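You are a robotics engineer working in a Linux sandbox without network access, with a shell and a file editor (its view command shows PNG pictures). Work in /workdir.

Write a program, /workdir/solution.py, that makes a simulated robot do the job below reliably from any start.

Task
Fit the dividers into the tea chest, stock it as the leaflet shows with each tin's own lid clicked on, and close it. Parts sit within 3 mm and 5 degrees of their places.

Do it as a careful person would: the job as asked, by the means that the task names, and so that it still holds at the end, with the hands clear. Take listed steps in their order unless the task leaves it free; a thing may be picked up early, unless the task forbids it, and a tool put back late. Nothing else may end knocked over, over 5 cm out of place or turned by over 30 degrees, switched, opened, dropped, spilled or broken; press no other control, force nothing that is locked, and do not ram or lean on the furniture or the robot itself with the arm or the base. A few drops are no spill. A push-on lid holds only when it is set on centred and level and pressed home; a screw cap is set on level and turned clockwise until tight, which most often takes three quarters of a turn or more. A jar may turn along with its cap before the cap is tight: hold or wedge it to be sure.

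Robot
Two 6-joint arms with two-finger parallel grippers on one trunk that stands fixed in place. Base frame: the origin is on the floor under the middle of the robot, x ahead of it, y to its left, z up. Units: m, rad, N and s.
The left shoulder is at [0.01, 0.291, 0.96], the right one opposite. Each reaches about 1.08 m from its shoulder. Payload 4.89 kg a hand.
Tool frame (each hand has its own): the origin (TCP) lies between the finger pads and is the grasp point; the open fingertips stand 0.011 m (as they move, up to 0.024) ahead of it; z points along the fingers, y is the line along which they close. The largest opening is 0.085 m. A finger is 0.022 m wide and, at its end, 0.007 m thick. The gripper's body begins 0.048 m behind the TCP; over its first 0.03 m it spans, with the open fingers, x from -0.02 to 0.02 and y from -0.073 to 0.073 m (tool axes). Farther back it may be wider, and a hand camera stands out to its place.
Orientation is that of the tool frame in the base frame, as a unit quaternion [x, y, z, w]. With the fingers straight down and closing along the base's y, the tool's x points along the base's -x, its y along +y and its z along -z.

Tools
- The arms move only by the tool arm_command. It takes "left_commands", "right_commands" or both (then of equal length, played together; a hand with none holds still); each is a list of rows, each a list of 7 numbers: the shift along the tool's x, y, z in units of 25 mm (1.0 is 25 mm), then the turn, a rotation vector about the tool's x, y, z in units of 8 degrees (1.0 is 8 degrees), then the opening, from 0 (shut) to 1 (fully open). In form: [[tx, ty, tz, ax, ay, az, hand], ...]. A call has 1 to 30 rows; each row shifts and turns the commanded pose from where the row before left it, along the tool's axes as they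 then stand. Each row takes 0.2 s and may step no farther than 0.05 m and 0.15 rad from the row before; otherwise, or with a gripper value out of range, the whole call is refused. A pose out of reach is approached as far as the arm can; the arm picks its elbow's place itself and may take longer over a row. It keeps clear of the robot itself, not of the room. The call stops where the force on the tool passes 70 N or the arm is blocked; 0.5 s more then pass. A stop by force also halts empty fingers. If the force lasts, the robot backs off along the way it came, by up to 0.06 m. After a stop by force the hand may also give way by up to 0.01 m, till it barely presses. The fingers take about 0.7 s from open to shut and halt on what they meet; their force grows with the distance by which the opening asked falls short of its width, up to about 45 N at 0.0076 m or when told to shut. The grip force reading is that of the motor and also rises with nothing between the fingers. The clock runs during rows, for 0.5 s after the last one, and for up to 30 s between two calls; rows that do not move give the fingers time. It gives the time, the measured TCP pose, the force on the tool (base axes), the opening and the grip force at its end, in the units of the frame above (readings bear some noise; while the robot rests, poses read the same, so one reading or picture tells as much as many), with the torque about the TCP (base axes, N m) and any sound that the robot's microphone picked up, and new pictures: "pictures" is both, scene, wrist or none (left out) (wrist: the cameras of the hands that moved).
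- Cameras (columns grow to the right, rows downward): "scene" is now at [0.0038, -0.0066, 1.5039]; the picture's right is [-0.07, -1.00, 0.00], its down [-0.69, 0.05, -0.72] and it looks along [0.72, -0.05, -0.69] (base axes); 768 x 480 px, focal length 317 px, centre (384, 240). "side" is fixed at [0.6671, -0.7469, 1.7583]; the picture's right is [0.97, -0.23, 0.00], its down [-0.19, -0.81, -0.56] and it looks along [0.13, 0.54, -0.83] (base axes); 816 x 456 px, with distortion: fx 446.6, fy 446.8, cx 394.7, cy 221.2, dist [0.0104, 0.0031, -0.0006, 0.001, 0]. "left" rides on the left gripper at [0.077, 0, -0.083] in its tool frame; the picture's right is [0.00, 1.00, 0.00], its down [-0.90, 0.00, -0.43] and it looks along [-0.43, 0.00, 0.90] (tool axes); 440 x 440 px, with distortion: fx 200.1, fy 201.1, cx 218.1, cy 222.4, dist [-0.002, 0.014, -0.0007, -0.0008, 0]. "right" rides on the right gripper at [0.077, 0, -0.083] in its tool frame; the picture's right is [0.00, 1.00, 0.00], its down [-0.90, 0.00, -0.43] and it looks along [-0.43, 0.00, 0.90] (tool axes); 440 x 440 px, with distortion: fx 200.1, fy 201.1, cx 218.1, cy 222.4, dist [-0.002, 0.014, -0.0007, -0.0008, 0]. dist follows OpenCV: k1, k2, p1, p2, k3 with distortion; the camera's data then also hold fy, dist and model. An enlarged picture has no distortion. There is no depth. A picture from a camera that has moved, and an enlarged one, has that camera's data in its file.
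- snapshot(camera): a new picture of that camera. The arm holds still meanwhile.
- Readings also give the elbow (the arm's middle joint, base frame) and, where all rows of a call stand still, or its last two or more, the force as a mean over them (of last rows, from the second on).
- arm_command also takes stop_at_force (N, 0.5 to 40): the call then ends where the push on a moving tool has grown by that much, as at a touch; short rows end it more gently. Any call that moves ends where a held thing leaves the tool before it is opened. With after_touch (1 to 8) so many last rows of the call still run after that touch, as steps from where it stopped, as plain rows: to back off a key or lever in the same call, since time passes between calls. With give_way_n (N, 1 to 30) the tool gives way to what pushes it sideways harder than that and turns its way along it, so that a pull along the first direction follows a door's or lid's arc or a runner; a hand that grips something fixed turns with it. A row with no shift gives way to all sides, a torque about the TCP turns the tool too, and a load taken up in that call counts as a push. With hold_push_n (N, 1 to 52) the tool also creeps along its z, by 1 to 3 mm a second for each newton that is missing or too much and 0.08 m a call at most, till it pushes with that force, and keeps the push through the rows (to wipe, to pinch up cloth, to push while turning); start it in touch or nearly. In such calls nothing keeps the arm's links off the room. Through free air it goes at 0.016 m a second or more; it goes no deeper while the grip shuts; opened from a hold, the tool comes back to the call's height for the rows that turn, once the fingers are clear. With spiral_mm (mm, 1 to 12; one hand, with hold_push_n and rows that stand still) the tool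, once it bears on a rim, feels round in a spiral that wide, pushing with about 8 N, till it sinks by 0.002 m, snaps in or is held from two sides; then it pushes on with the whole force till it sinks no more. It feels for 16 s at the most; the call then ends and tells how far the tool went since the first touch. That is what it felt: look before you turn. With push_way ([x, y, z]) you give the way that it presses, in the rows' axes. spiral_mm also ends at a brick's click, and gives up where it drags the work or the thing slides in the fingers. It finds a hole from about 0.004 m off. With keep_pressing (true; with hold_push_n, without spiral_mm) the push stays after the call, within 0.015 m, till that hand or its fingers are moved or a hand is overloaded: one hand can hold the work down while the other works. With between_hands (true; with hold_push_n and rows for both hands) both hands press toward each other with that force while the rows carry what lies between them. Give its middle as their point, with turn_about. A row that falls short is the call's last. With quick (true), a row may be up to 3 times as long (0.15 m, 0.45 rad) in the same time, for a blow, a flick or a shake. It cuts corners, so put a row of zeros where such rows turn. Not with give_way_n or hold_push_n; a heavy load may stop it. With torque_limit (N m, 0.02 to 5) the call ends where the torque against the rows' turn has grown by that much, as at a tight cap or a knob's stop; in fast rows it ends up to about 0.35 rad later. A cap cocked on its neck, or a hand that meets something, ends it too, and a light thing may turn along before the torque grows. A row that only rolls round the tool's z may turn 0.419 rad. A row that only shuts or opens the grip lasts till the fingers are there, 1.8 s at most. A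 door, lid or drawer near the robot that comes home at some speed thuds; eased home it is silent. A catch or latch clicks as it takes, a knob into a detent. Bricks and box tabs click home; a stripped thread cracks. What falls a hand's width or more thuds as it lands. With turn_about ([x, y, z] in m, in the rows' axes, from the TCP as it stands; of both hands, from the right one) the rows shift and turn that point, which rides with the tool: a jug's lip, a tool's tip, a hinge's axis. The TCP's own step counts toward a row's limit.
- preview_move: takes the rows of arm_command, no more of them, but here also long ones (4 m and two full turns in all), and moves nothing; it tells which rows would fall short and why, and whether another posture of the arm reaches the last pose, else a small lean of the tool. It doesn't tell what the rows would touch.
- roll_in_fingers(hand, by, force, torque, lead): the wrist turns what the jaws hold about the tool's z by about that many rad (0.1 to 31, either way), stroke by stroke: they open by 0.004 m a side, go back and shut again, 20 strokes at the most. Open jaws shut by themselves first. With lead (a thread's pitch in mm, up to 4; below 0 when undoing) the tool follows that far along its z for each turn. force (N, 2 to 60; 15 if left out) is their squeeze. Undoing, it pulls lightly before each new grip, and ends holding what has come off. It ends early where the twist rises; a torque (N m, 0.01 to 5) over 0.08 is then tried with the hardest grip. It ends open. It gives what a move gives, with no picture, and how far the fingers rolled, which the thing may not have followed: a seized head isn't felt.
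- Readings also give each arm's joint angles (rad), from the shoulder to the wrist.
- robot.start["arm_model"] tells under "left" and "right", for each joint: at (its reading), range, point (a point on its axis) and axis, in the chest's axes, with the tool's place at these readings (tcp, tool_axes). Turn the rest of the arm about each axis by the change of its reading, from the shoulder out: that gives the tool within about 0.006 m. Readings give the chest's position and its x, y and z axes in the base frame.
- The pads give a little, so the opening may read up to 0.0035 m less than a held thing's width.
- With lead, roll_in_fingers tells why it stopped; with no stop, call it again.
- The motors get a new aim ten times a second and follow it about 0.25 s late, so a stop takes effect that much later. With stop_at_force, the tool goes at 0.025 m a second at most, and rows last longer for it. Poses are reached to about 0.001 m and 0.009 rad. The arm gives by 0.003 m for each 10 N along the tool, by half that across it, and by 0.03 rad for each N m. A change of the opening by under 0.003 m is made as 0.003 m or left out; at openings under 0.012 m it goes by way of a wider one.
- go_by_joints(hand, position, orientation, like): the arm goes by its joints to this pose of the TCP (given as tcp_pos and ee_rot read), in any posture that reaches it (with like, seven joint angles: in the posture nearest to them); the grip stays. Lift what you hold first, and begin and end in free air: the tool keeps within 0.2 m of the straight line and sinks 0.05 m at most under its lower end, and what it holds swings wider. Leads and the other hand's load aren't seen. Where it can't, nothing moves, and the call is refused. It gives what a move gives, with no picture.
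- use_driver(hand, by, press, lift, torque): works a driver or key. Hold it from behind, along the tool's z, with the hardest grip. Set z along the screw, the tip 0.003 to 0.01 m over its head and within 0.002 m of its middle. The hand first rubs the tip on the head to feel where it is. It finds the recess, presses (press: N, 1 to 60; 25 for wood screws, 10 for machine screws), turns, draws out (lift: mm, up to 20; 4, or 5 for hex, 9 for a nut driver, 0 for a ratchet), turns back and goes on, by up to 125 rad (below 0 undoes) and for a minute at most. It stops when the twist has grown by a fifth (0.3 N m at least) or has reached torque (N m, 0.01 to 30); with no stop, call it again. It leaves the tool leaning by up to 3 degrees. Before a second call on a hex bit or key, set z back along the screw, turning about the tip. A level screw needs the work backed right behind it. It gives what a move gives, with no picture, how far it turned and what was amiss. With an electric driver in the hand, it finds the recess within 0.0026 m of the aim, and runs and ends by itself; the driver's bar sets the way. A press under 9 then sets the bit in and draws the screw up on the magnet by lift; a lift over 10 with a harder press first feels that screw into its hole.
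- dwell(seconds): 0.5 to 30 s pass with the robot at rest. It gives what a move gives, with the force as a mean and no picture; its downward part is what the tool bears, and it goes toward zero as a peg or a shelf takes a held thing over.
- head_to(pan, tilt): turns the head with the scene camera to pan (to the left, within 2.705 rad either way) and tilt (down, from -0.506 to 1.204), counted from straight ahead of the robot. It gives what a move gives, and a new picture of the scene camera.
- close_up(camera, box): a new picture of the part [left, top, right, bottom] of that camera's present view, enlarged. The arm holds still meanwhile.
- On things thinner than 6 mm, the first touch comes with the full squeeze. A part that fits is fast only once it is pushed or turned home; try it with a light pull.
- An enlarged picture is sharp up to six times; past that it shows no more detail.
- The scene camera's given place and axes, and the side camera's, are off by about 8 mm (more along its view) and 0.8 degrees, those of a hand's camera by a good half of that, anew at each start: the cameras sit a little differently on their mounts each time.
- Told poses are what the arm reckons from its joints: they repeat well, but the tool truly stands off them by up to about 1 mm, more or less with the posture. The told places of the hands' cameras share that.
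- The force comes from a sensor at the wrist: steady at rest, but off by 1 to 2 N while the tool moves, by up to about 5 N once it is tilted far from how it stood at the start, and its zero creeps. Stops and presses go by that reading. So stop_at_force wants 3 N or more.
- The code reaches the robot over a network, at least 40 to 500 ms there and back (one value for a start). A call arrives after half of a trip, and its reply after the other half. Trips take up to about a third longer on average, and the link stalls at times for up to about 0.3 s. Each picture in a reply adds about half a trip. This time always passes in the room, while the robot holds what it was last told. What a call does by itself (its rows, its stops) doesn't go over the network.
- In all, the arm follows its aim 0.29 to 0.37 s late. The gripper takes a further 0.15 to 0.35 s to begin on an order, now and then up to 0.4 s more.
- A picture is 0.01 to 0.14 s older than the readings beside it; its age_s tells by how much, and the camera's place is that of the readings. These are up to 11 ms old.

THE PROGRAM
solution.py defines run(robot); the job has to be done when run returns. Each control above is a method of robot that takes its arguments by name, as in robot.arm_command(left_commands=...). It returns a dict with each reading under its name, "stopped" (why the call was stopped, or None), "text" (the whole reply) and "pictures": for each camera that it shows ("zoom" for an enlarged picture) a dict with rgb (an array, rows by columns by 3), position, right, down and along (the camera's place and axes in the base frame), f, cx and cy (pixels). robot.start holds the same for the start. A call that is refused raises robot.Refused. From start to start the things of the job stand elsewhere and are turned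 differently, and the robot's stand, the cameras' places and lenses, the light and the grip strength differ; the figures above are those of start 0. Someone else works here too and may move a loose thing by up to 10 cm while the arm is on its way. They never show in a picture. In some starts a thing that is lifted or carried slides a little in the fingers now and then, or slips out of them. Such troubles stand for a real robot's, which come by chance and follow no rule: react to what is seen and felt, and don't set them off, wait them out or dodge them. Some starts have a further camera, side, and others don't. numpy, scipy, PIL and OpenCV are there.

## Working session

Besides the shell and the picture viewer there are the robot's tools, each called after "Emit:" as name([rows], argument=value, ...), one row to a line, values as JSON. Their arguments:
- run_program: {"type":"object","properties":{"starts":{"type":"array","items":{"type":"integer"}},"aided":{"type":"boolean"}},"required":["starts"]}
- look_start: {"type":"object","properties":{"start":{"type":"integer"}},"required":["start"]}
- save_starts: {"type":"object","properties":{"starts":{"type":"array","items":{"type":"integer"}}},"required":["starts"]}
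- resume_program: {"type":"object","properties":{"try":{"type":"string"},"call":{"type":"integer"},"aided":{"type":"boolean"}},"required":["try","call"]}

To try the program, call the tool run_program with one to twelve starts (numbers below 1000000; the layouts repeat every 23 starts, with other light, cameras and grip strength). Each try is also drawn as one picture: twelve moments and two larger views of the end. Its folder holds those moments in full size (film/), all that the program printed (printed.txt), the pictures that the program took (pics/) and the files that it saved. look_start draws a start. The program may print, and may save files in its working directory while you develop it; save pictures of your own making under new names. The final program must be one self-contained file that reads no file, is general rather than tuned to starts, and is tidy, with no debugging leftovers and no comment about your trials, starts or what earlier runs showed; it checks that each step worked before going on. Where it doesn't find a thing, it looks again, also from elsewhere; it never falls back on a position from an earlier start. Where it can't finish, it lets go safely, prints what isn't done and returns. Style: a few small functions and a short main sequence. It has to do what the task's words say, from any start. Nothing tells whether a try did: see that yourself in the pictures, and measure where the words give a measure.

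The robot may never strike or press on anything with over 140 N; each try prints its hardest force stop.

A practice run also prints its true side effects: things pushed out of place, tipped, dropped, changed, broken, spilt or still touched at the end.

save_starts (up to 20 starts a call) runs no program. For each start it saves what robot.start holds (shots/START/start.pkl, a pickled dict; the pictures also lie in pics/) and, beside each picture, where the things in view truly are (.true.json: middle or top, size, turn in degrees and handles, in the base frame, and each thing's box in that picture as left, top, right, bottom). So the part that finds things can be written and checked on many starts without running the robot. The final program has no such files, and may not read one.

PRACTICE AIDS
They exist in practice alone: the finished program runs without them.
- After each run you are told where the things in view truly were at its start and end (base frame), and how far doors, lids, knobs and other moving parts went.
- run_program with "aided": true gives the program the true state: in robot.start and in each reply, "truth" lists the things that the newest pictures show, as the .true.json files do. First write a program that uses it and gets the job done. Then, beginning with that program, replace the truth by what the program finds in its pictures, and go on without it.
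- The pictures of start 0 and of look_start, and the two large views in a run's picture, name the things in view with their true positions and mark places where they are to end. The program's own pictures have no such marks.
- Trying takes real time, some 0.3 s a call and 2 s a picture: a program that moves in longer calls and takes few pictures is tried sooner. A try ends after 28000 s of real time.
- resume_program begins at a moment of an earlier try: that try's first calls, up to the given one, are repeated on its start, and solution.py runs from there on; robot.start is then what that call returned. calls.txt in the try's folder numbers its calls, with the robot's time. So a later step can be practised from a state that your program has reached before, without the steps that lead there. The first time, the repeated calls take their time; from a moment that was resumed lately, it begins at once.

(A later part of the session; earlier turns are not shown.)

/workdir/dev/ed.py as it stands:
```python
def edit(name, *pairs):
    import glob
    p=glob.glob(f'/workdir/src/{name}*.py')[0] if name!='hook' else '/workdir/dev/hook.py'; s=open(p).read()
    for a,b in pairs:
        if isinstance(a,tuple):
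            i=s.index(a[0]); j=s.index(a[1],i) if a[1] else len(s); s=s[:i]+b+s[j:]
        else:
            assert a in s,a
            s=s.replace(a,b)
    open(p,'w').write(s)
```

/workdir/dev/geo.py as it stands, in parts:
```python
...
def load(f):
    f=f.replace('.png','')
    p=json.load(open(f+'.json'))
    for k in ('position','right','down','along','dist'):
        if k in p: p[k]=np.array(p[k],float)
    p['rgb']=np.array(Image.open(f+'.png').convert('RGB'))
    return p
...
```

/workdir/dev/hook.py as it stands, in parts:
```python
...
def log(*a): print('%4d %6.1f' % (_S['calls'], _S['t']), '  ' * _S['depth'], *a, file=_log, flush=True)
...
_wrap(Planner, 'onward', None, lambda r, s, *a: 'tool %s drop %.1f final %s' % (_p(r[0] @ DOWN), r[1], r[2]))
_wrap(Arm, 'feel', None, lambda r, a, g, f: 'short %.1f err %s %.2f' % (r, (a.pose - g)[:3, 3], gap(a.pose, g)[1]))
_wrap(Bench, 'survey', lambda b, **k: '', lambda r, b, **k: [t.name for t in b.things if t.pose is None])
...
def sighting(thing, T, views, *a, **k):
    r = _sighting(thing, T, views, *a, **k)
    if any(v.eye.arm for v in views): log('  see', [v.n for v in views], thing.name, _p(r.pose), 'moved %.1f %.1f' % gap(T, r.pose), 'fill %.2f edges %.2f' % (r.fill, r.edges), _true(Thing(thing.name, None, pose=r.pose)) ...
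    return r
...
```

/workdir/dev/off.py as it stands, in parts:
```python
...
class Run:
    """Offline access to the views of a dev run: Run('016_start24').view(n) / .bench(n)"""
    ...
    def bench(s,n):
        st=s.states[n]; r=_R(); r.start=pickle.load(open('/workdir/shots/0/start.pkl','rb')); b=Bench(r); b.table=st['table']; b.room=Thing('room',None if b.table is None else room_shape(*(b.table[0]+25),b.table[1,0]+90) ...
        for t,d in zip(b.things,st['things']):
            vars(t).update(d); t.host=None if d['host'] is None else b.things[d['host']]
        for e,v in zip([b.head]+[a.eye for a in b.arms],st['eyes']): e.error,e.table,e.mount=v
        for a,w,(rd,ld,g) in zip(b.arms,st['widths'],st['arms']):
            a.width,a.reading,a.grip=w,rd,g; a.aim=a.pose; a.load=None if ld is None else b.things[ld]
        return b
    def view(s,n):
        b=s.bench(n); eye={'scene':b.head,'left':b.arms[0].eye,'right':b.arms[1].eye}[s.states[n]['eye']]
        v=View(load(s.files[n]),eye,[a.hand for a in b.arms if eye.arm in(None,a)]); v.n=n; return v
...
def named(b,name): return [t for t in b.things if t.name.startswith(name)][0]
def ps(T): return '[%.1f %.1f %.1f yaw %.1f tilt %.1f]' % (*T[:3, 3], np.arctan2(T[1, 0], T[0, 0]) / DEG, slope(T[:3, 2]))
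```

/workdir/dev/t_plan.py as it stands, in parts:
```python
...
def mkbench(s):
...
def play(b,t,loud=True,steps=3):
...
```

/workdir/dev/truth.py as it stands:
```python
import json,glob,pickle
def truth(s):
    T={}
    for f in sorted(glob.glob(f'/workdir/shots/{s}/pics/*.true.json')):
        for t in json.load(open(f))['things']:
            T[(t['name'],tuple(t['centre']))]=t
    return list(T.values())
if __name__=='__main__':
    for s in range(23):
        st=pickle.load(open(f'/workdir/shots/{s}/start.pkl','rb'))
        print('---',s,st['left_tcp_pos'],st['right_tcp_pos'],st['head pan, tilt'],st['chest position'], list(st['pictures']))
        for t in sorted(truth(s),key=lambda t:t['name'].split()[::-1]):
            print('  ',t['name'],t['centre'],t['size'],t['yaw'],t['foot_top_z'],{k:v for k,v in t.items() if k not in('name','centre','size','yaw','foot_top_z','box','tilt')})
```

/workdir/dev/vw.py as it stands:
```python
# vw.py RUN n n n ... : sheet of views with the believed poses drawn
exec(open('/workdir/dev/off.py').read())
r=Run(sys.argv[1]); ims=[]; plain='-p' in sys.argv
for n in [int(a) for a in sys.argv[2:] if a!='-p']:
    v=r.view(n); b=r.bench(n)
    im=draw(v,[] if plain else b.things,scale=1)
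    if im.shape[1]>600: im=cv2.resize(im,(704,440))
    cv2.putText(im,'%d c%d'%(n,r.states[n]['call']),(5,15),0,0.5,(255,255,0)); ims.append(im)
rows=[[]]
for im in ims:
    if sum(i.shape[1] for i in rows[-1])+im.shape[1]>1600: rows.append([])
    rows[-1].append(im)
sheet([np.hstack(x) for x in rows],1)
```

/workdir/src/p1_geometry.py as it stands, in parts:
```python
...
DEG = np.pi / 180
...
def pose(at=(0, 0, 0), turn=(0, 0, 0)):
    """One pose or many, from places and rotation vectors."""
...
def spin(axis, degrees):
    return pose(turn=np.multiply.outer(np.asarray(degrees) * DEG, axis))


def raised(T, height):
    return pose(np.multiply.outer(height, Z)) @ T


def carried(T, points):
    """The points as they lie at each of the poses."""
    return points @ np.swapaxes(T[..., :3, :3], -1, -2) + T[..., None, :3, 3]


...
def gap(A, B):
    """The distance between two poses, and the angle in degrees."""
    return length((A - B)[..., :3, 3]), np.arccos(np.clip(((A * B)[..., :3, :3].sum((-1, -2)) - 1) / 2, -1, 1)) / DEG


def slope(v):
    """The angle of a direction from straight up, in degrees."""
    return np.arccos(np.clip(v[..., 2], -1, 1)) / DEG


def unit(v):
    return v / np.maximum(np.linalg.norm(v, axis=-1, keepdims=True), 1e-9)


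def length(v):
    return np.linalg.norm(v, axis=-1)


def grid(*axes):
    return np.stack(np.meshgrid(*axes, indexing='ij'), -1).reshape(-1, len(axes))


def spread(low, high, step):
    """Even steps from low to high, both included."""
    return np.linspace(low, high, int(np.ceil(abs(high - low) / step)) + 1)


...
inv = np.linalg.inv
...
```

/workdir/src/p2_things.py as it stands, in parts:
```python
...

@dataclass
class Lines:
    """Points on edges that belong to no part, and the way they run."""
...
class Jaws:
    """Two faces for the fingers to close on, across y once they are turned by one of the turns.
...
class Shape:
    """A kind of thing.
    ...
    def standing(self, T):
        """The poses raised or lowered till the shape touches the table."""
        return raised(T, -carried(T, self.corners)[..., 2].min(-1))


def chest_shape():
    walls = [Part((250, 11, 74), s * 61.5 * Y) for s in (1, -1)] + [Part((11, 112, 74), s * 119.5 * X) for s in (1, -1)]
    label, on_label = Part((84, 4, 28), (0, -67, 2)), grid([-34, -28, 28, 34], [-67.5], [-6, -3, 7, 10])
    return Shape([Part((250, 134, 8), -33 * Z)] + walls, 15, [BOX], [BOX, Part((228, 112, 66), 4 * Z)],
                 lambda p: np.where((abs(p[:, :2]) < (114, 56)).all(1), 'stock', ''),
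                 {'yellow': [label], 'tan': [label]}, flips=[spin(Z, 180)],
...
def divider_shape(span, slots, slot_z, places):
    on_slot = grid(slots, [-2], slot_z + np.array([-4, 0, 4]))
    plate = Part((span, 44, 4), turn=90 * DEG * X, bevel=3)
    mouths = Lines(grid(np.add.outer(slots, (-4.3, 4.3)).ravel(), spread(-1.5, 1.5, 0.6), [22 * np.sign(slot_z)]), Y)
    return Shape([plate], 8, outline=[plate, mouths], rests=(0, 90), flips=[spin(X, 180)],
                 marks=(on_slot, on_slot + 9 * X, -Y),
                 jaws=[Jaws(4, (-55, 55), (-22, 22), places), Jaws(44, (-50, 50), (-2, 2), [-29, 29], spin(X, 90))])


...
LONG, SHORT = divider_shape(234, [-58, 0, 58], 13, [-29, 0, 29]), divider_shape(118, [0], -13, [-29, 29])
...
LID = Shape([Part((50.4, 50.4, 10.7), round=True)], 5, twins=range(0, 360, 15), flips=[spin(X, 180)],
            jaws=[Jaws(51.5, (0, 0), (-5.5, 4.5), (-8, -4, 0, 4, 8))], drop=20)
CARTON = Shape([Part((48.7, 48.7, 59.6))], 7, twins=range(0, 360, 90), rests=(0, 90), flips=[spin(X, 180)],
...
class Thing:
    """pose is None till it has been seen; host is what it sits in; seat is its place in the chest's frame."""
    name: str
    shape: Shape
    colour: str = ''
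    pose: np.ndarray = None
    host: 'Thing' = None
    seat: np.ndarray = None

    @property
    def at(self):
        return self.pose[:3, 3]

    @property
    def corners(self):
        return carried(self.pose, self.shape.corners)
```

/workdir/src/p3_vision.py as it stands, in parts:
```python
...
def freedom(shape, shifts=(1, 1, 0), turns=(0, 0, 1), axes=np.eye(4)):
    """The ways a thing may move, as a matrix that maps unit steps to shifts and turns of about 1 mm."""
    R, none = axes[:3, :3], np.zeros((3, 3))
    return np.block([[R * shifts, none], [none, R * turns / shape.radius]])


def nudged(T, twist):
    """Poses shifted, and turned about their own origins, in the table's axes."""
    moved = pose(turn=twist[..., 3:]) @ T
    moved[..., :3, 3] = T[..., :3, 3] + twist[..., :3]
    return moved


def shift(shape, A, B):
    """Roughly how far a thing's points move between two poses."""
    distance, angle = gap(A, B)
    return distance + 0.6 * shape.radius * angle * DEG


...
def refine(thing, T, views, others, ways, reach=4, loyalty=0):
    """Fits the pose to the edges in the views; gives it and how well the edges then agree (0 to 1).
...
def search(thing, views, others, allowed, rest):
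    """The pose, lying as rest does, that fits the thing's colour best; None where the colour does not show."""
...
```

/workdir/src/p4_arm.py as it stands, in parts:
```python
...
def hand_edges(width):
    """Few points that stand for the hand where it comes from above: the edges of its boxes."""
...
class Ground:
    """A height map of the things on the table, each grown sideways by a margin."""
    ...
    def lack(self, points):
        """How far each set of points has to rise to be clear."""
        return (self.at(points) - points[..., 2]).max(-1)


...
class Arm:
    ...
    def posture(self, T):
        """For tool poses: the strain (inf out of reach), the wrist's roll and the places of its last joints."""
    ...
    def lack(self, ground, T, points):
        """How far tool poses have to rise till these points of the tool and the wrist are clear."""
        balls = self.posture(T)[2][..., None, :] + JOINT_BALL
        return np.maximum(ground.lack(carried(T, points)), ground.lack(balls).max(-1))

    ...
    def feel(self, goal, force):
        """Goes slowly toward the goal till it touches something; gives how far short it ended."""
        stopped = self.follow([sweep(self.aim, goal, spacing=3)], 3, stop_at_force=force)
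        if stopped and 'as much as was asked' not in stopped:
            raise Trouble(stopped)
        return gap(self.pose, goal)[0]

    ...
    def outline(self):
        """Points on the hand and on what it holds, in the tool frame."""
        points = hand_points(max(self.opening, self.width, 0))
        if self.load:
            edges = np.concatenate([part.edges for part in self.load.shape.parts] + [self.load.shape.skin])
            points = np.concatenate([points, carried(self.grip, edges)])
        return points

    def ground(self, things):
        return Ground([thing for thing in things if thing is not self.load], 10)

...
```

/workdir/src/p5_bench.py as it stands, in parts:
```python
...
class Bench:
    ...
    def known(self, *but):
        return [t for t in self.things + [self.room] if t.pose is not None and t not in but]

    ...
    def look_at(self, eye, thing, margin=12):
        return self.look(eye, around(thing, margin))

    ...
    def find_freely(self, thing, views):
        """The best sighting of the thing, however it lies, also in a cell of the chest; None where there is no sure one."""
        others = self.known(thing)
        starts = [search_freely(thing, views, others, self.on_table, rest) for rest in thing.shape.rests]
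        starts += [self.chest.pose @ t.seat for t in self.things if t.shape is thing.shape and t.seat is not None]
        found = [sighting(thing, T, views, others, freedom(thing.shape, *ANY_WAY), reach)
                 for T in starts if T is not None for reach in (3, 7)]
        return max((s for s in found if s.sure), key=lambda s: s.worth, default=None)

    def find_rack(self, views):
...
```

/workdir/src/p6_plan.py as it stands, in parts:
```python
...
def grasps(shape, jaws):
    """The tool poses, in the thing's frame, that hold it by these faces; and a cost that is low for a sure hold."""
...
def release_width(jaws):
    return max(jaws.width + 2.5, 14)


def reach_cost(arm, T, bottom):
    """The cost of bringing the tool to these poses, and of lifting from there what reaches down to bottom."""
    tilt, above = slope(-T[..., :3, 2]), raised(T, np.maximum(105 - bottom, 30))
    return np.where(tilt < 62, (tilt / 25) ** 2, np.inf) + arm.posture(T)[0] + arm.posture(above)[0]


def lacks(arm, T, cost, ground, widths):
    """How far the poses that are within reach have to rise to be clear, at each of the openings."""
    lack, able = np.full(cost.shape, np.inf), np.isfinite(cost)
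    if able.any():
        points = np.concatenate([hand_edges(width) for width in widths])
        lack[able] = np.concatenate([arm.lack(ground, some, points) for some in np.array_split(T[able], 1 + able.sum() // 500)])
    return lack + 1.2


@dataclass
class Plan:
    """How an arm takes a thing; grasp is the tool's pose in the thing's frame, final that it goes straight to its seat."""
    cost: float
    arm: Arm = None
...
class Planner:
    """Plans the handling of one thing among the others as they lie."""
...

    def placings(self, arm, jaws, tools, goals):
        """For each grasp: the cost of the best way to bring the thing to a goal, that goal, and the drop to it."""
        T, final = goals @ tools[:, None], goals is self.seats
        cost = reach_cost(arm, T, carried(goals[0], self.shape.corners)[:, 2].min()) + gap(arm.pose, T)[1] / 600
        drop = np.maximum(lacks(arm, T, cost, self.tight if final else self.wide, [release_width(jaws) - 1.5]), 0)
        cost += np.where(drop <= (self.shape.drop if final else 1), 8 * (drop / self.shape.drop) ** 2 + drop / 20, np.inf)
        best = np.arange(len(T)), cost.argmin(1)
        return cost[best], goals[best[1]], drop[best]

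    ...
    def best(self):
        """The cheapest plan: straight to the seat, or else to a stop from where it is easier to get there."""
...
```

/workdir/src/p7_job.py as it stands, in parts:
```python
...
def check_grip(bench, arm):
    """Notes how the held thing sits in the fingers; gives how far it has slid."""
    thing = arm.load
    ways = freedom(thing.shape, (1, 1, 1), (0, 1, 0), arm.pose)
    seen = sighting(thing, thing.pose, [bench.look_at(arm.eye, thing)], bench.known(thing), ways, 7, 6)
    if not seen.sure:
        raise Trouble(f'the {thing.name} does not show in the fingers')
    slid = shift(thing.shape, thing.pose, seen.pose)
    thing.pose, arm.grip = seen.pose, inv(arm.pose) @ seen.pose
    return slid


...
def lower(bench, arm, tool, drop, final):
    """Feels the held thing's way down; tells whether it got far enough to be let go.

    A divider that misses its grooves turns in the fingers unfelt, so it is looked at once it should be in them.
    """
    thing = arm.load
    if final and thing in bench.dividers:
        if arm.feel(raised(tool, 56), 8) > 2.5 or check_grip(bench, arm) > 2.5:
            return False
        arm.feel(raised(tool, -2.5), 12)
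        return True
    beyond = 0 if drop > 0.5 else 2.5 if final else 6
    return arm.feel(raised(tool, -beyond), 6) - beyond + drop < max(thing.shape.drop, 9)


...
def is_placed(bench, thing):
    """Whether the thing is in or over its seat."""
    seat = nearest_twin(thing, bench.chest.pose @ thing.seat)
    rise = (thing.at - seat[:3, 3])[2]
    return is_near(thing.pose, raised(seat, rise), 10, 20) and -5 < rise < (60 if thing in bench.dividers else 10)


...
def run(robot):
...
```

```bash
cd /workdir; for f in runs/01[4-7]*/log.txt; do awk -v f=$f '/set_down [a-z]/ {name=$4" "$5" "$6} /grip change/ {if ($NF>2.5) print substr(f,6,11), $1, name, $0} /slipped|left the tool/ {print substr(f,6,11), $0}' $f; done | sed -E 's/ +/ /g' | cut -c1-170 | head -60
```

```text
014_start24 42 113.0 STOP stopped in row 11 (left hand): the held thing left the tool; the commanded pose is now the meas [0.3, 0.3, 0.1] [0.3, 0.2, 0.3]
014_start24 42 113.0 set_down TROUBLE the long divider slipped out
016_start24 85 195.9 STOP stopped in row 7 (left hand): the held thing left the tool; the commanded pose is now the measu [0.3, 0.6, -0.2] [-0.4, 0.1, 0.4]
016_start24 85 195.9 set_down TROUBLE the short divider 3 slipped out
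016_start32 79 208.7 STOP stopped in row 11 (left hand): the held thing left the tool; the commanded pose is now the meas [-0.2, -0.2, -0.2] [-0.1, 0.4, 0.1]
016_start32 79 208.7 set_down TROUBLE the short divider 3 slipped out
016_start32 172 441.6 STOP stopped in row 5 (left hand): the held thing left the tool; the commanded pose is now the measu [-0.3, 1.1, -1.7] [1.0, 0.2, -0.6]
016_start32 172 441.6 set_down TROUBLE the green tea tin slipped out
016_start32 229 yellow tea tin 229 567.0 grip change [ 1.9 -0. -3.6] turn 8.6
017_start34 201 green tea tin 201 515.3 grip change [-2.5 -2. -0.4] turn -0.2 slid 3.3
017_start34 442 teal tea bag 442 1114.4 grip change [-1.4 -1.9 0.7] turn 1.1 slid 3.0
017_start34 447 teal tea bag 447 1125.3 grip change [-1.1 3.2 -0.1] turn 0.2 slid 3.4
017_start34 452 teal tea bag 452 1136.3 grip change [ 0.9 -3.3 0.3] turn -0.2 slid 3.5
017_start34 455 teal tea bag 455 1147.2 grip change [-1.1 2.9 -0.2] turn 0.2 slid 3.2
017_start34 460 teal tea bag 460 1155.2 grip change [ 1.2 -2.7 0.1] turn -0.1 slid 3.0
017_start34 463 teal tea bag 463 1166.2 grip change [-1.6 2.9 0. ] turn 0.1 slid 3.4
017_start34 538 purple tea bag 538 1337.3 grip change [-1.3 -1.6 0.7] turn 0.9 slid 2.6
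017_start42 406 green tin lid 406 933.2 grip change [-2.8 -0.3 0.3] turn 0.1 slid 2.9
017_start46 468 teal tea bag 468 1189.2 grip change [-1.8 0.9 0.8] turn 0.9 slid 2.6
```

```bash
cd /workdir; dev/lg 017_start34 425 470 'tea chest \[|STOP' | head -50; python3 dev/vw.py 017_start34 $(grep -E 'see \[[0-9]+\] teal tea bag' runs/017_start34/log.txt | sed -E 's/.*see \[([0-9]+)\].*/\1/' | sed -n 2,4p)
```

```text
429 see [182, 184] orange carton [757.5 110.8 37.5 y-61.8 t1.1] moved 2.6 1.1 fill 0.88 edges 0.82 TRUE [757. 111. 38.] y-62.0
429 remedy -> orange carton off [ 0.2 1. -0.4] proud 0.2 turn 1.4 ok TRUE [ 0.1 0.2 -0. ] t0
429 fit teal carton cpu 225 pics 186
429 survey 
431 survey -> []
431 take teal carton[642.1 -121.3 29.8 y-30.0]
431 best -> right cost 2.9 t0 open 65 F
434 see [186] teal carton [642.3 -121.6 29.8 y-30.7] moved 0.3 0.7 fill 0.97 edges 0.78 TRUE [ 643. -121. 30.] y60.0
434 best -> right cost 2.7 t0 open 65 F
436 feel -> short 0.8 err [-0.2 0.7 0.5] 0.62
437 take -> opening 48.6 force 6.8 grip [-0.2 0.0 40.4 y180.0 t180.0]
437 set_down teal carton
437 onward -> tool [704.7 84.1 83.4 y-61.9] drop 5.0 F
442 see [190] teal carton [702.0 82.0 117.7 y-61.6 t1.0] moved 2.4 1.1 fill 0.96 edges 0.87 TRUE [703. 83. 119.] y29.0
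442 grip change [-1.4 -1.9 0.7] turn 1.1 slid 3.0
442 onward -> tool [703.2 80.1 83.5 y118.0 t1.1] drop 4.5 F
447 see [194] teal carton [701.2 82.6 120.9 y117.7 t0.5] moved 3.3 0.2 fill 0.78 edges 0.83 TRUE [703. 82. 122.] y-152.0 t1
447 grip change [-1.1 3.2 -0.1] turn 0.2 slid 3.4
447 onward -> tool [700.7 86.2 83.5 y-62.0 t1.3] drop 4.6 F
452 see [198] teal carton [700.5 82.8 120.4 y-61.8] moved 3.4 0.2 fill 0.96 edges 0.86 TRUE [702. 84. 121.] y29.0 t1
452 grip change [ 0.9 -3.3 0.3] turn -0.2 slid 3.5
452 onward -> tool [703.3 80.0 83.5 y118.0 t1.1] drop 4.3 F
455 see [200] teal carton [701.1 82.4 121.0 y118.2 t0.2] moved 3.1 0.2 fill 0.76 edges 0.83 TRUE [703. 82. 122.] y-151.0 t1
455 grip change [-1.1 2.9 -0.2] turn 0.2 slid 3.2
455 onward -> tool [701.2 86.7 83.5 y-62.0 t1.3] drop 4.6 F
460 see [204] teal carton [701.5 83.5 120.5 y-61.7] moved 3.0 0.1 fill 0.96 edges 0.87 TRUE [703. 85. 121.] y29.0 t1
460 grip change [ 1.2 -2.7 0.1] turn -0.1 slid 3.0
460 onward -> tool [703.5 80.0 83.5 y118.0 t1.2] drop 4.4 F
463 see [206] teal carton [701.6 82.2 120.8 y118.2 t0.1] moved 3.3 0.1 fill 0.77 edges 0.82 TRUE [703. 81. 122.] y-152.0 t1
463 grip change [-1.6 2.9 0. ] turn 0.1 slid 3.4
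463 set_down TROUBLE the chest does not stay put
463 find_again teal carton cpu 238 pics 208
463 free_hands 
463 set_down teal carton
463 onward -> tool [703.1 -133.1 70.9 y120.0 t1.3] drop 0.0 final False
465 see [207] teal carton [701.3 -130.2 44.7 y120.0 t0.4] moved 0.6 0.2 fill 0.91 edges 0.71 TRUE [ 703. -131. 46.] y-150.0 t1
465 grip change [-0. 0.2 0.6] turn 0.2 slid 0.7
465 onward -> tool [703.4 -133.2 71.4 y120.0 t1.5] drop 0.0 final False
467 feel -> short 4.5 err [1.1 0.6 4.3] 0.32
```

View /tmp/a.png

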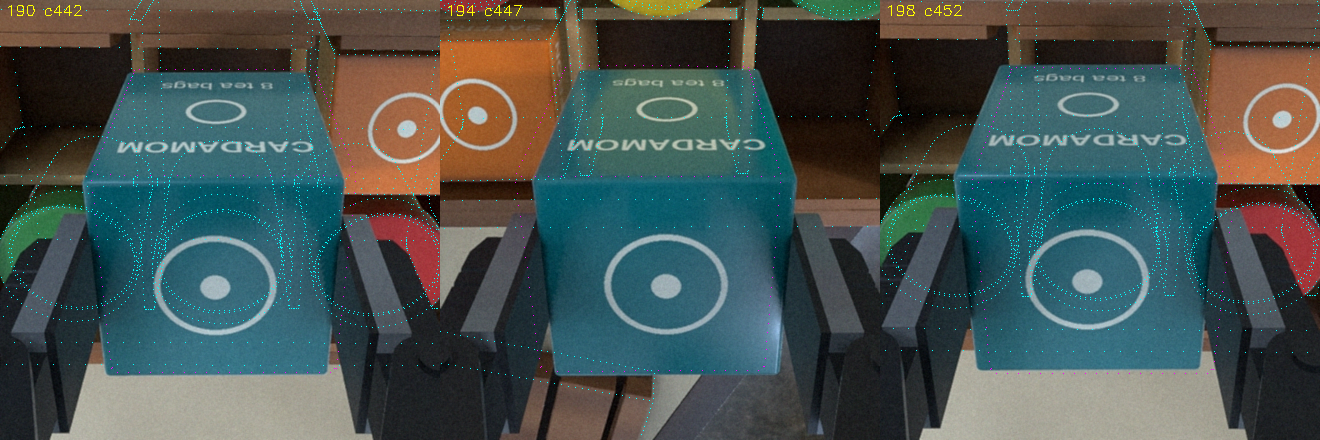

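```bash
cd /workdir; cat > /tmp/n.py <<'E'
exec(open('/workdir/dev/off.py').read())
import re
cases=[]
for d in sorted(glob.glob('/workdir/runs/017*'))[:5]:
    r=Run(d.split('/')[-1]); L=open(d+'/log.txt').read().splitlines(); seen=set()
    for l,nx in zip(L,L[1:]):
        m=re.search(r'see \[(\d+)\] ',l)
        if m and 'grip change' in nx:
            n=int(m[1]); b=r.bench(n); a=[a for a in b.arms if a.load][0]; k=a.load.name.split()[-1] if a.load.shape is not SHORT else a.load.name
            if k in seen or (d.endswith('42') and n<30): continue
            seen.add(k); cases.append((k.rstrip(' 123'),b,a,r.view(n)))
def old(t,T,v,o,a): return sighting(t,T,[v],o,freedom(t.shape,(1,1,1),(0,1,0),a.pose),7,6)
def new(t,T,v,o,a):
    T,_=refine(t,T,[v],o,freedom(t.shape,(1,0.15,1),(0,1,0),a.pose),7,6)
    return sighting(t,T,[v],o,freedom(t.shape,(1,1,1),(0,1,0),a.pose),3,6)
base={s:s.outline[:] for s in(LONG,SHORT)}
rng=np.random.default_rng(1); R={}
for k,b,a,v in cases:
    t=a.load; o=b.known(t); T=old(t,t.pose,v,o,a).pose
    offs=[pose()]+[pose((6.5*np.cos(x),0,6.5*np.sin(x)))@spin(Y,rng.choice([-2,2])) for x in rng.uniform(0,1)+np.arange(6)*np.pi/3]
    for name,f,ends in (('old',old,0),('new',new,0),('new+ends',new,1)):
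        if ends and t.shape not in base: continue
        if t.shape in base:
            h=t.shape.parts[0].half[0]; t.shape.outline=base[t.shape]+([Lines(grid([-h,h],spread(-1.5,1.5,0.25),[22]),Y)] if ends else [])
        for i,off in enumerate(offs):
            T0=a.pose@off@inv(a.pose)@T; s=f(t,T0,v,o,a); e=(inv(a.pose)@s.pose-inv(a.pose)@T)[:3,3]
            R.setdefault((k,name,i>0),[]).append((abs(e[0]),abs(e[2]),gap(T,s.pose)[1],shift(t.shape,T0,s.pose)))
for k,v in sorted(R.items()):
    v=np.array(v); print(k,len(v),'x err>2: %.2f  z err>2: %.2f  ang>1: %.2f  slid>4: %.2f  bad x & unnoticed %.2f'%((v[:,0]>2).mean(),(v[:,1]>2).mean(),(v[:,2]>1).mean(),(v[:,3]>4).mean(),((v[:,0]>2.5)&(v[:,3]<4)).mean()))
E
time python3 /tmp/n.py
```

```text
('carton', 'new', False) 4 x err>2: 0.00  z err>2: 0.00  ang>1: 0.00  slid>4: 0.00  bad x & unnoticed 0.00
('carton', 'new', True) 24 x err>2: 0.00  z err>2: 0.00  ang>1: 0.08  slid>4: 1.00  bad x & unnoticed 0.00
('carton', 'old', False) 4 x err>2: 0.00  z err>2: 0.00  ang>1: 0.00  slid>4: 0.00  bad x & unnoticed 0.00
('carton', 'old', True) 24 x err>2: 0.00  z err>2: 0.00  ang>1: 0.08  slid>4: 1.00  bad x & unnoticed 0.00
('divider', 'new', False) 4 x err>2: 0.00  z err>2: 0.00  ang>1: 0.00  slid>4: 0.00  bad x & unnoticed 0.00
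('divider', 'new', True) 24 x err>2: 0.29  z err>2: 0.54  ang>1: 0.83  slid>4: 0.54  bad x & unnoticed 0.25
('divider', 'new+ends', False) 4 x err>2: 0.00  z err>2: 0.00  ang>1: 0.00  slid>4: 0.00  bad x & unnoticed 0.00
('divider', 'new+ends', True) 24 x err>2: 0.38  z err>2: 0.50  ang>1: 0.92  slid>4: 0.46  bad x & unnoticed 0.33
('divider', 'old', False) 4 x err>2: 0.00  z err>2: 0.00  ang>1: 0.00  slid>4: 0.00  bad x & unnoticed 0.00
('divider', 'old', True) 24 x err>2: 0.42  z err>2: 0.54  ang>1: 0.96  slid>4: 0.42  bad x & unnoticed 0.38
('lid', 'new', False) 4 x err>2: 0.00  z err>2: 0.00  ang>1: 0.00  slid>4: 0.00  bad x & unnoticed 0.00
('lid', 'new', True) 24 x err>2: 0.12  z err>2: 0.25  ang>1: 0.58  slid>4: 1.00  bad x & unnoticed 0.00
('lid', 'old', False) 4 x err>2: 0.00  z err>2: 0.00  ang>1: 0.00  slid>4: 0.00  bad x & unnoticed 0.00
('lid', 'old', True) 24 x err>2: 0.12  z err>2: 0.38  ang>1: 0.67  slid>4: 1.00  bad x & unnoticed 0.00
('short divider', 'new', False) 12 x err>2: 0.00  z err>2: 0.00  ang>1: 0.00  slid>4: 0.00  bad x & unnoticed 0.00
('short divider', 'new', True) 72 x err>2: 0.62  z err>2: 0.76  ang>1: 0.94  slid>4: 0.19  bad x & unnoticed 0.57
('short divider', 'new+ends', False) 12 x err>2: 0.00  z err>2: 0.00  ang>1: 0.00  slid>4: 0.00  bad x & unnoticed 0.00
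('short divider', 'new+ends', True) 72 x err>2: 0.36  z err>2: 0.74  ang>1: 0.78  slid>4: 0.76  bad x & unnoticed 0.08
('short divider', 'old', False) 12 x err>2: 0.00  z err>2: 0.00  ang>1: 0.00  slid>4: 0.00  bad x & unnoticed 0.00
('short divider', 'old', True) 72 x err>2: 0.75  z err>2: 0.79  ang>1: 0.96  slid>4: 0.07  bad x & unnoticed 0.71
('tin', 'new', False) 4 x err>2: 0.00  z err>2: 0.00  ang>1: 0.00  slid>4: 0.00  bad x & unnoticed 0.00
('tin', 'new', True) 24 x err>2: 0.00  z err>2: 0.00  ang>1: 0.00  slid>4: 1.00  bad x & unnoticed 0.00
('tin', 'old', False) 4 x err>2: 0.00  z err>2: 0.00  ang>1: 0.00  slid>4: 0.00  bad x & unnoticed 0.00
('tin', 'old', True) 24 x err>2: 0.00  z err>2: 0.00  ang>1: 0.00  slid>4: 1.00  bad x & unnoticed 0.00
real	0m29.299s
user	0m29.002s
sys	0m0.548s
```

```bash
cd /workdir; cat > /tmp/e.py <<'E'
exec(open('/workdir/dev/ed.py').read())
edit('p2',('''    mouths = Lines(grid(np.add.outer(slots, (-4.3, 4.3)).ravel(), spread(-1.5, 1.5, 0.6), [22 * np.sign(slot_z)]), Y)
    return Shape([plate], 8, outline=[plate, mouths], rests=(0, 90), flips=[spin(X, 180)],
''','''    mouths = Lines(grid(np.add.outer(slots, (-4.3, 4.3)).ravel(), spread(-1.2, 1.2, 0.5), [22 * np.sign(slot_z)]), Y)
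    ends = Lines(grid((-span / 2, span / 2), spread(-1.5, 1.5, 0.25), [22]), Y)
    return Shape([plate], 8, outline=[plate, mouths, ends], rests=(0, 90), flips=[spin(X, 180)],
'''))
edit('p7',('''    ways = freedom(thing.shape, (1, 1, 1), (0, 1, 0), arm.pose)
    seen = sighting(thing, thing.pose, [bench.look_at(arm.eye, thing)], bench.known(thing), ways, 7, 6)
''','''    views, others = [bench.look_at(arm.eye, thing)], bench.known(thing)
    T, _ = refine(thing, thing.pose, views, others, freedom(thing.shape, (1, 0.15, 1), (0, 1, 0), arm.pose), 7, 6)
    seen = sighting(thing, T, views, others, freedom(thing.shape, (1, 1, 1), (0, 1, 0), arm.pose), 3, 6)
'''),
('''    A divider that misses its grooves turns in the fingers unfelt, so it is looked at once it should be in them.
''','''    A divider that misses a groove turns in the fingers with little force, so the twist is read once it should be in.
'''),
('''        if arm.feel(raised(tool, 56), 8) > 2.5 or check_grip(bench, arm) > 2.5:
            return False
''','''        twist = arm.twist
        if arm.feel(raised(tool, 56), 8) > 2.5 or abs(arm.twist - twist) > 0.25:
            return False
'''),
('''-5 < rise < (60 if thing in bench.dividers else 10)''','''-5 < rise < (25 if thing in bench.dividers else 10)'''))
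edit('p4',('''    @property
    def hand(self):''','''    @property
    def twist(self):
        """The torque about the line along which the fingers close, in N m."""
        return self.pose[:3, 1] @ self.reading[self.side + '_wrist_torque']

    @property
    def hand(self):'''))
edit('p6',('''    def placings(self, arm, jaws, tools, goals):
        """For each grasp: the cost of the best way to bring the thing to a goal, that goal, and the drop to it."""
        T, final = goals @ tools[:, None], goals is self.seats
        cost = reach_cost(arm, T, carried(goals[0], self.shape.corners)[:, 2].min()) + gap(arm.pose, T)[1] / 600
''','''    def placings(self, arm, jaws, tools, goals):
        """For each grasp: the cost of the best way to bring the thing to a goal, that goal, and the drop to it."""
        T, final = goals @ tools[:, None], goals is self.seats
        cost = reach_cost(arm, T, carried(goals[0], self.shape.corners)[:, 2].min()) + gap(arm.pose, T)[1] / 600
        if arm.load and length((self.thing.pose - goals[0])[:2, 3]) < 30:
            cost += 4 * (gap(arm.pose, T)[1] > 12)
'''))
edit('hook',("lambda r, a, g, f: 'short %.1f err %s %.2f' % (r, (a.pose - g)[:3, 3], gap(a.pose, g)[1]))","lambda r, a, g, f: 'short %.1f err %s %.2f F %s twist %.2f' % (r, (a.pose - g)[:3, 3], gap(a.pose, g)[1], a.reading[a.side + '_wrist_force'], a.twist))\n_wrap(_G, 'hover', None, lambda r, b, a, f: 'F %s twist %.2f' % (a.reading[a.side + '_wrist_force'], a.twist))"))
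E
python3 /tmp/e.py; grep -n "red tin lid" runs/017_start42/log.txt | head -3; dev/lg 017_start42 380 480 'tea chest \[|STOP|see \[.*, ' | awk '/fit red tin lid/{p=1} p' | head -50
```

```text
474: 432  985.2  fit red tin lid cpu 276 pics 208
477: 434  990.2    take red tin lid[1096.6 -187.2 5.3 yaw 70.2 tilt 0.0]
479: 437 1001.9        see [208] red tin lid [1094.1 -186.3 5.3 yaw 80.0 tilt 0.0] moved 2.6 9.8 fill 0.99 edges 0.76 TRUE [1095. -188.    5.] yaw -70.0 tilt 0
432 fit red tin lid cpu 276 pics 208
432 survey 
434 survey -> []
434 take red tin lid[1096.6 -187.2 5.3 y70.2]
434 best -> right cost 18.6 t45 open 56 F
437 see [208] red tin lid [1094.1 -186.3 5.3 y80.0] moved 2.6 9.8 fill 0.99 edges 0.76 TRUE [1095. -188. 5.] y-70.0
437 best -> right cost 18.1 t50 open 68 F
441 see [209] red tin lid [1094.4 -186.7 5.3 y58.9] moved 0.4 6.1 fill 1.00 edges 0.79 TRUE [1095. -188. 5.] y-70.0
441 best -> right cost 17.1 t45 open 62 F
445 see [210] red tin lid [1094.2 -186.6 5.3 y68.5] moved 0.2 9.6 fill 0.98 edges 0.73 TRUE [1095. -188. 5.] y-70.0
445 best TROUBLE no way to take the red tin lid
445 take TROUBLE no way to take the red tin lid
445 make_room red tin lid
445 make_room TROUBLE the red tin lid is out of reach
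445 find_again red tin lid cpu 284 pics 212
445 free_hands 
448 survey 
449 survey -> ['red tin lid']
449 seek red tin lid(array([1094.2, -186.6, 5.3]),)
456 seek -> [1094.2 -186.2 4.3 y118.5 t5.4]TRUE [1095. -188. 5.] y-70.0
456 take red tin lid[1094.2 -186.2 4.3 y118.5 t5.4]
456 best -> right cost 17.9 t45 open 56 F
459 see [215] red tin lid [1096.8 -185.3 4.3 y106.0 t5.4] moved 2.8 12.5 fill 0.87 edges 0.45 TRUE [1095. -188. 5.] y-70.0
461 best TROUBLE no way to take the red tin lid
461 take TROUBLE no way to take the red tin lid
461 make_room red tin lid
461 make_room TROUBLE the red tin lid is out of reach
461 find_again red tin lid cpu 292 pics 219
461 free_hands 
464 survey 
465 survey -> ['red tin lid']
465 seek red tin lid(array([1096.8, -185.3, 4.3]),)
472 seek -> [1094.3 -186.3 4.3 y107.9 t5.2]TRUE [1095. -188. 5.] y-70.0
472 take red tin lid[1094.3 -186.3 4.3 y107.9 t5.2]
472 best TROUBLE no way to take the red tin lid
472 take TROUBLE no way to take the red tin lid
472 make_room red tin lid
472 make_room TROUBLE the red tin lid is out of reach
472 find_again red tin lid cpu 299 pics 223
472 free_hands 
475 survey 
476 survey -> ['red tin lid']
476 seek red tin lid(array([1094.3, -186.3, 4.3]),)
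```

```bash
cd /workdir; cat > /tmp/n.py <<'E'
exec(open('/workdir/dev/off.py').read())
r=Run('017_start42'); b=r.bench(211); t=named(b,'red tin lid'); print(ps(t.pose))
for x in b.known(t):
    if length(x.at-t.at)<260: print(x.name,ps(x.pose))
a=b.arms[1]; tools,own=grasps(LID,LID.jaws[0]); print(len(tools))
P=Planner(b,t); T=t.pose@LID.twins@tools[:,None]
rc=reach_cost(a,T,0); tilt=slope(-T[...,:3,2])
for tl in range(20,65,5):
    m=abs(tilt-tl)<1; ok=m&np.isfinite(rc)
    if not m.any(): continue
    l=lacks(a,T,np.where(ok,0,np.inf),P.tight,(51.5,55.5)); e=lacks(a,T,np.where(ok,0,np.inf),Ground([],1),(51.5,55.5))
    print(tl,m.sum(),'reach',ok.sum(),'min cost %.1f'%rc[m].min(),'clear',(l<=0).sum(),'clear of table',(e<=0).sum(),'min lack %.1f %.1f'%(l.min(),e.min()))
E
python3 /tmp/n.py; python3 dev/vw.py 017_start42 207 210
```

```text
Traceback (most recent call last):
  File "/tmp/n.py", line 2, in <module>
    r=Run('017_start42'); b=r.bench(211); t=named(b,'red tin lid'); print(ps(t.pose))
                                                                          ~~^^^^^^^^
  File "<string>", line 86, in ps
TypeError: 'NoneType' object is not subscriptable
```

View /tmp/a.png

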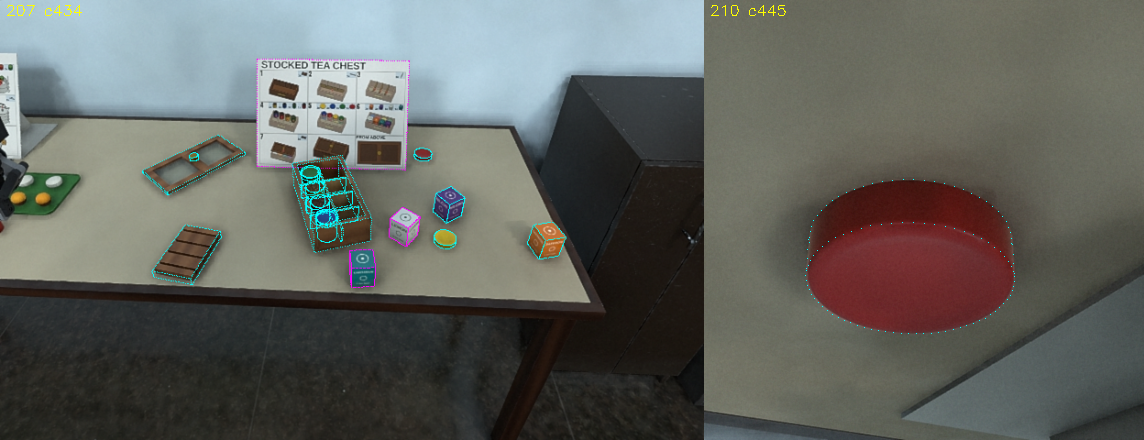

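```bash
cd /workdir; sed -i 's/r.bench(211)/r.bench(210)/' /tmp/n.py; python3 /tmp/n.py
```

```text
[1094.4 -186.7 5.3 yaw 58.9 tilt 0.0]
purple tea bag carton [852.2 -224.3 29.8 yaw 124.7 tilt 0.0]
3476
20 2496 reach 0 min cost inf clear 0 clear of table 0 min lack inf inf
25 2544 reach 0 min cost inf clear 0 clear of table 0 min lack inf inf
30 2640 reach 0 min cost inf clear 0 clear of table 0 min lack inf inf
35 2640 reach 0 min cost inf clear 0 clear of table 0 min lack inf inf
40 2544 reach 38 min cost 4.1 clear 0 clear of table 0 min lack 7.9 1.0
45 2256 reach 154 min cost 3.9 clear 4 clear of table 6 min lack -1.1 -1.1
50 2256 reach 188 min cost 4.2 clear 0 clear of table 1 min lack 1.4 -0.4
55 2256 reach 188 min cost 4.9 clear 0 clear of table 1 min lack 21.6 -0.6
60 2160 reach 180 min cost 5.8 clear 0 clear of table 0 min lack 45.8 4.4
```

```bash
cd /workdir; cat > /tmp/e.py <<'E'
exec(open('/workdir/dev/ed.py').read())
edit('p2',('jaws=[Jaws(51.5, (0, 0), (-5.5, 4.5), (-8, -4, 0, 4, 8))]','jaws=[Jaws(51.5, (-2.5, 2.5), (-5.5, 4.5), (-9, -6, -3, 0, 3, 6, 9))]'))
E
python3 /tmp/e.py; python3 /tmp/n.py; python3 dev/t_plan.py 19 14 3 | grep -E 'start|tin lid'
```

```text
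[1094.4 -186.7 5.3 yaw 58.9 tilt 0.0]
purple tea bag carton [852.2 -224.3 29.8 yaw 124.7 tilt 0.0]
6326
20 4656 reach 0 min cost inf clear 0 clear of table 0 min lack inf inf
25 4464 reach 0 min cost inf clear 0 clear of table 0 min lack inf inf
30 4368 reach 0 min cost inf clear 0 clear of table 0 min lack inf inf
35 4368 reach 0 min cost inf clear 0 clear of table 0 min lack inf inf
40 4512 reach 104 min cost 3.8 clear 0 clear of table 1 min lack 4.5 -0.4
45 4464 reach 304 min cost 3.4 clear 24 clear of table 42 min lack -3.9 -3.9
50 4320 reach 360 min cost 4.1 clear 4 clear of table 10 min lack -1.1 -3.2
55 4320 reach 376 min cost 4.9 clear 0 clear of table 8 min lack 15.5 -2.6
60 4224 reach 352 min cost 5.8 clear 0 clear of table 0 min lack 43.7 2.3
start 19
  red tin lid            right cost 15.4 open 16 tilt 45/45 tip x9 z5.4 drop 9.7  1.8s 
  green tin lid          left  cost 5.4 open 16 tilt 10/10 tip x3 z-2.2 drop 7.3  7.9s 
start 14
  red tin lid            right cost 13.6 open 16 tilt 40/40 tip x6 z3.3 drop 9.2  5.1s 
  green tin lid          right cost 14.7 open 10 tilt 40/40 tip x9 z3.3 drop 6.9  1.1s 
start 3
  red tin lid            right cost 7.0 open 16 tilt 15/15 tip x9 z-0.8 drop 8.4  2.9s 
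  green tin lid          left  cost 5.3 open 16 tilt 10/10 tip x3 z-2.2 drop 7.3  4.5s 
```

```bash
cd /workdir; cat > /tmp/e.py <<'E'
exec(open('/workdir/dev/ed.py').read())
edit('p6',(('''    tilt, above = slope(-T[..., :3, 2]), raised''','''def lacks('''),'''    tilt = slope(-T[..., :3, 2])
    cost, able = np.full(tilt.shape, np.inf), tilt < 62
    cost[able] = (tilt[able] / 25) ** 2 + sum(arm.posture(raised(T[able], lift))[0] for lift in (0, max(105 - bottom, 30)))
    return cost


'''),
(('''    lack, able = np.full(cost.shape, np.inf), np.isfinite(cost)''','''@dataclass
class Plan:'''),'''    lack, able = np.full(cost.shape, np.inf), np.isfinite(cost)
    points = np.concatenate([hand_edges(width) for width in widths])
    tips = points[points[:, 2] > points[:, 2].max() - 0.1]
    lack[able] = ground.lack(carried(T[able], tips)) + 1.2
    able &= lack <= limit
    if able.any():
        lack[able] = np.concatenate([arm.lack(ground, some, points) + 1.2 for some in np.array_split(T[able], 1 + able.sum() // 500)])
    return lack


'''),
('''def lacks(arm, T, cost, ground, widths):
    """How far the poses that are within reach have to rise to be clear, at each of the openings."""''','''def lacks(arm, T, cost, ground, widths, limit=0):
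    """How far the poses that are within reach have to rise to be clear at all the openings; exact up to the limit."""'''),
('''        drop = np.maximum(lacks(arm, T, cost, self.tight if final else self.wide, [release_width(jaws) - 1.5]), 0)
        cost += np.where(drop <= (self.shape.drop if final else 1), ''','''        ground, limit = (self.tight, self.shape.drop) if final else (self.wide, 1)
        drop = np.maximum(lacks(arm, T, cost, ground, [release_width(jaws) - 1.5], limit), 0)
        cost += np.where(drop <= limit, '''))
E
python3 /tmp/e.py; cat > /tmp/n.py <<'E'
exec(open('/workdir/dev/t_plan.py').read())
import cProfile,pstats
b,order=mkbench(3)
for t in order[:8]: t.pose=b.chest.pose@t.seat
t=b.lids['green']; grasps(LID,LID.jaws[0])
cProfile.run('play(b,t)','/tmp/prof'); pstats.Stats('/tmp/prof').sort_stats('cumtime').print_stats(14)
E
python3 /tmp/n.py | grep -vE '^$' | cut -c1-130
```

```text
  green tin lid          left  cost 3.1 open 16 tilt  0/ 0 tip x0 z-3.6 drop 0.0  1.7s 
Thu Dec 24 01:56:29 2026    /tmp/prof
         66457 function calls in 1.699 seconds
   Ordered by: cumulative time
   List reduced from 190 to 14 due to restriction <14>
   ncalls  tottime  percall  cumtime  percall filename:lineno(function)
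        1    0.000    0.000    1.699    1.699 {built-in method builtins.exec}
        1    0.000    0.000    1.699    1.699 <string>:1(<module>)
        1    0.000    0.000    1.699    1.699 <string>:20(play)
        1    0.000    0.000    1.650    1.650 <string>:1310(best)
        9    0.013    0.001    1.456    0.162 <string>:1224(lacks)
      114    0.126    0.001    1.182    0.010 <string>:794(lack)
      237    0.038    0.000    1.013    0.004 <string>:731(lack)
      237    0.161    0.001    0.938    0.004 <string>:728(at)
        3    0.017    0.006    0.904    0.301 <string>:1271(placings)
      239    0.232    0.001    0.777    0.003 <string>:724(cells)
        2    0.014    0.007    0.741    0.370 <string>:1257(takings)
      252    0.000    0.000    0.519    0.002 {method 'clip' of 'numpy.ndarray' objects}
```

```bash
cd /workdir; cat > /tmp/e.py <<'E'
exec(open('/workdir/dev/ed.py').read())
edit('p2',('''        return raised(T, -carried(T, self.corners)[..., 2].min(-1))
''','''        return raised(T, -carried(T, self.corners)[..., 2].min(-1))

    def lying(self, T):
        """The nearest pose in which the shape lies flat on the table."""
        axis = T[:3, abs(T[2, :3]).argmax()]
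        up = axis * np.sign(axis[2])
        return self.standing(nudged(T, np.r_[0, 0, 0, unit(np.cross(up, Z)) * slope(up) * DEG]))
'''))
s=open('/workdir/src/p3_vision.py').read(); i=s.index('def nudged('); j=s.index('def shift(shape'); blk=s[i:j]
edit('p3',(blk,''))
edit('p1',('def carried(T, points):',blk+'def carried(T, points):'))
edit('p5',('''        return max((s for s in found if s.sure), key=lambda s: s.worth, default=None)
''','''        best = max((s for s in found if s.sure), key=lambda s: s.worth, default=None)
        flat = best and sighting(thing, thing.shape.lying(best.pose), views, others, freedom(thing.shape))
        return flat if flat and flat.sure and flat.worth > best.worth - 0.15 else best
'''))
E
python3 /tmp/e.py; dev/lg 017_start32 0 999 | tail -30; python3 dev/vw.py 017_start32 1 15 16
```

```text
4 survey 
5 survey -> ['white carton']
32 solve_mounts -> [886.7 80.0 37.0 y-90.9] worst 0.6 n 13
32 mark_votes -> [1.37, 0.0]
32 survey 
33 survey -> ['white carton']
33 seek white carton()
37 seek TROUBLE no way for the right arm
37 free_hands 
40 END cpu 35 pics 19
```

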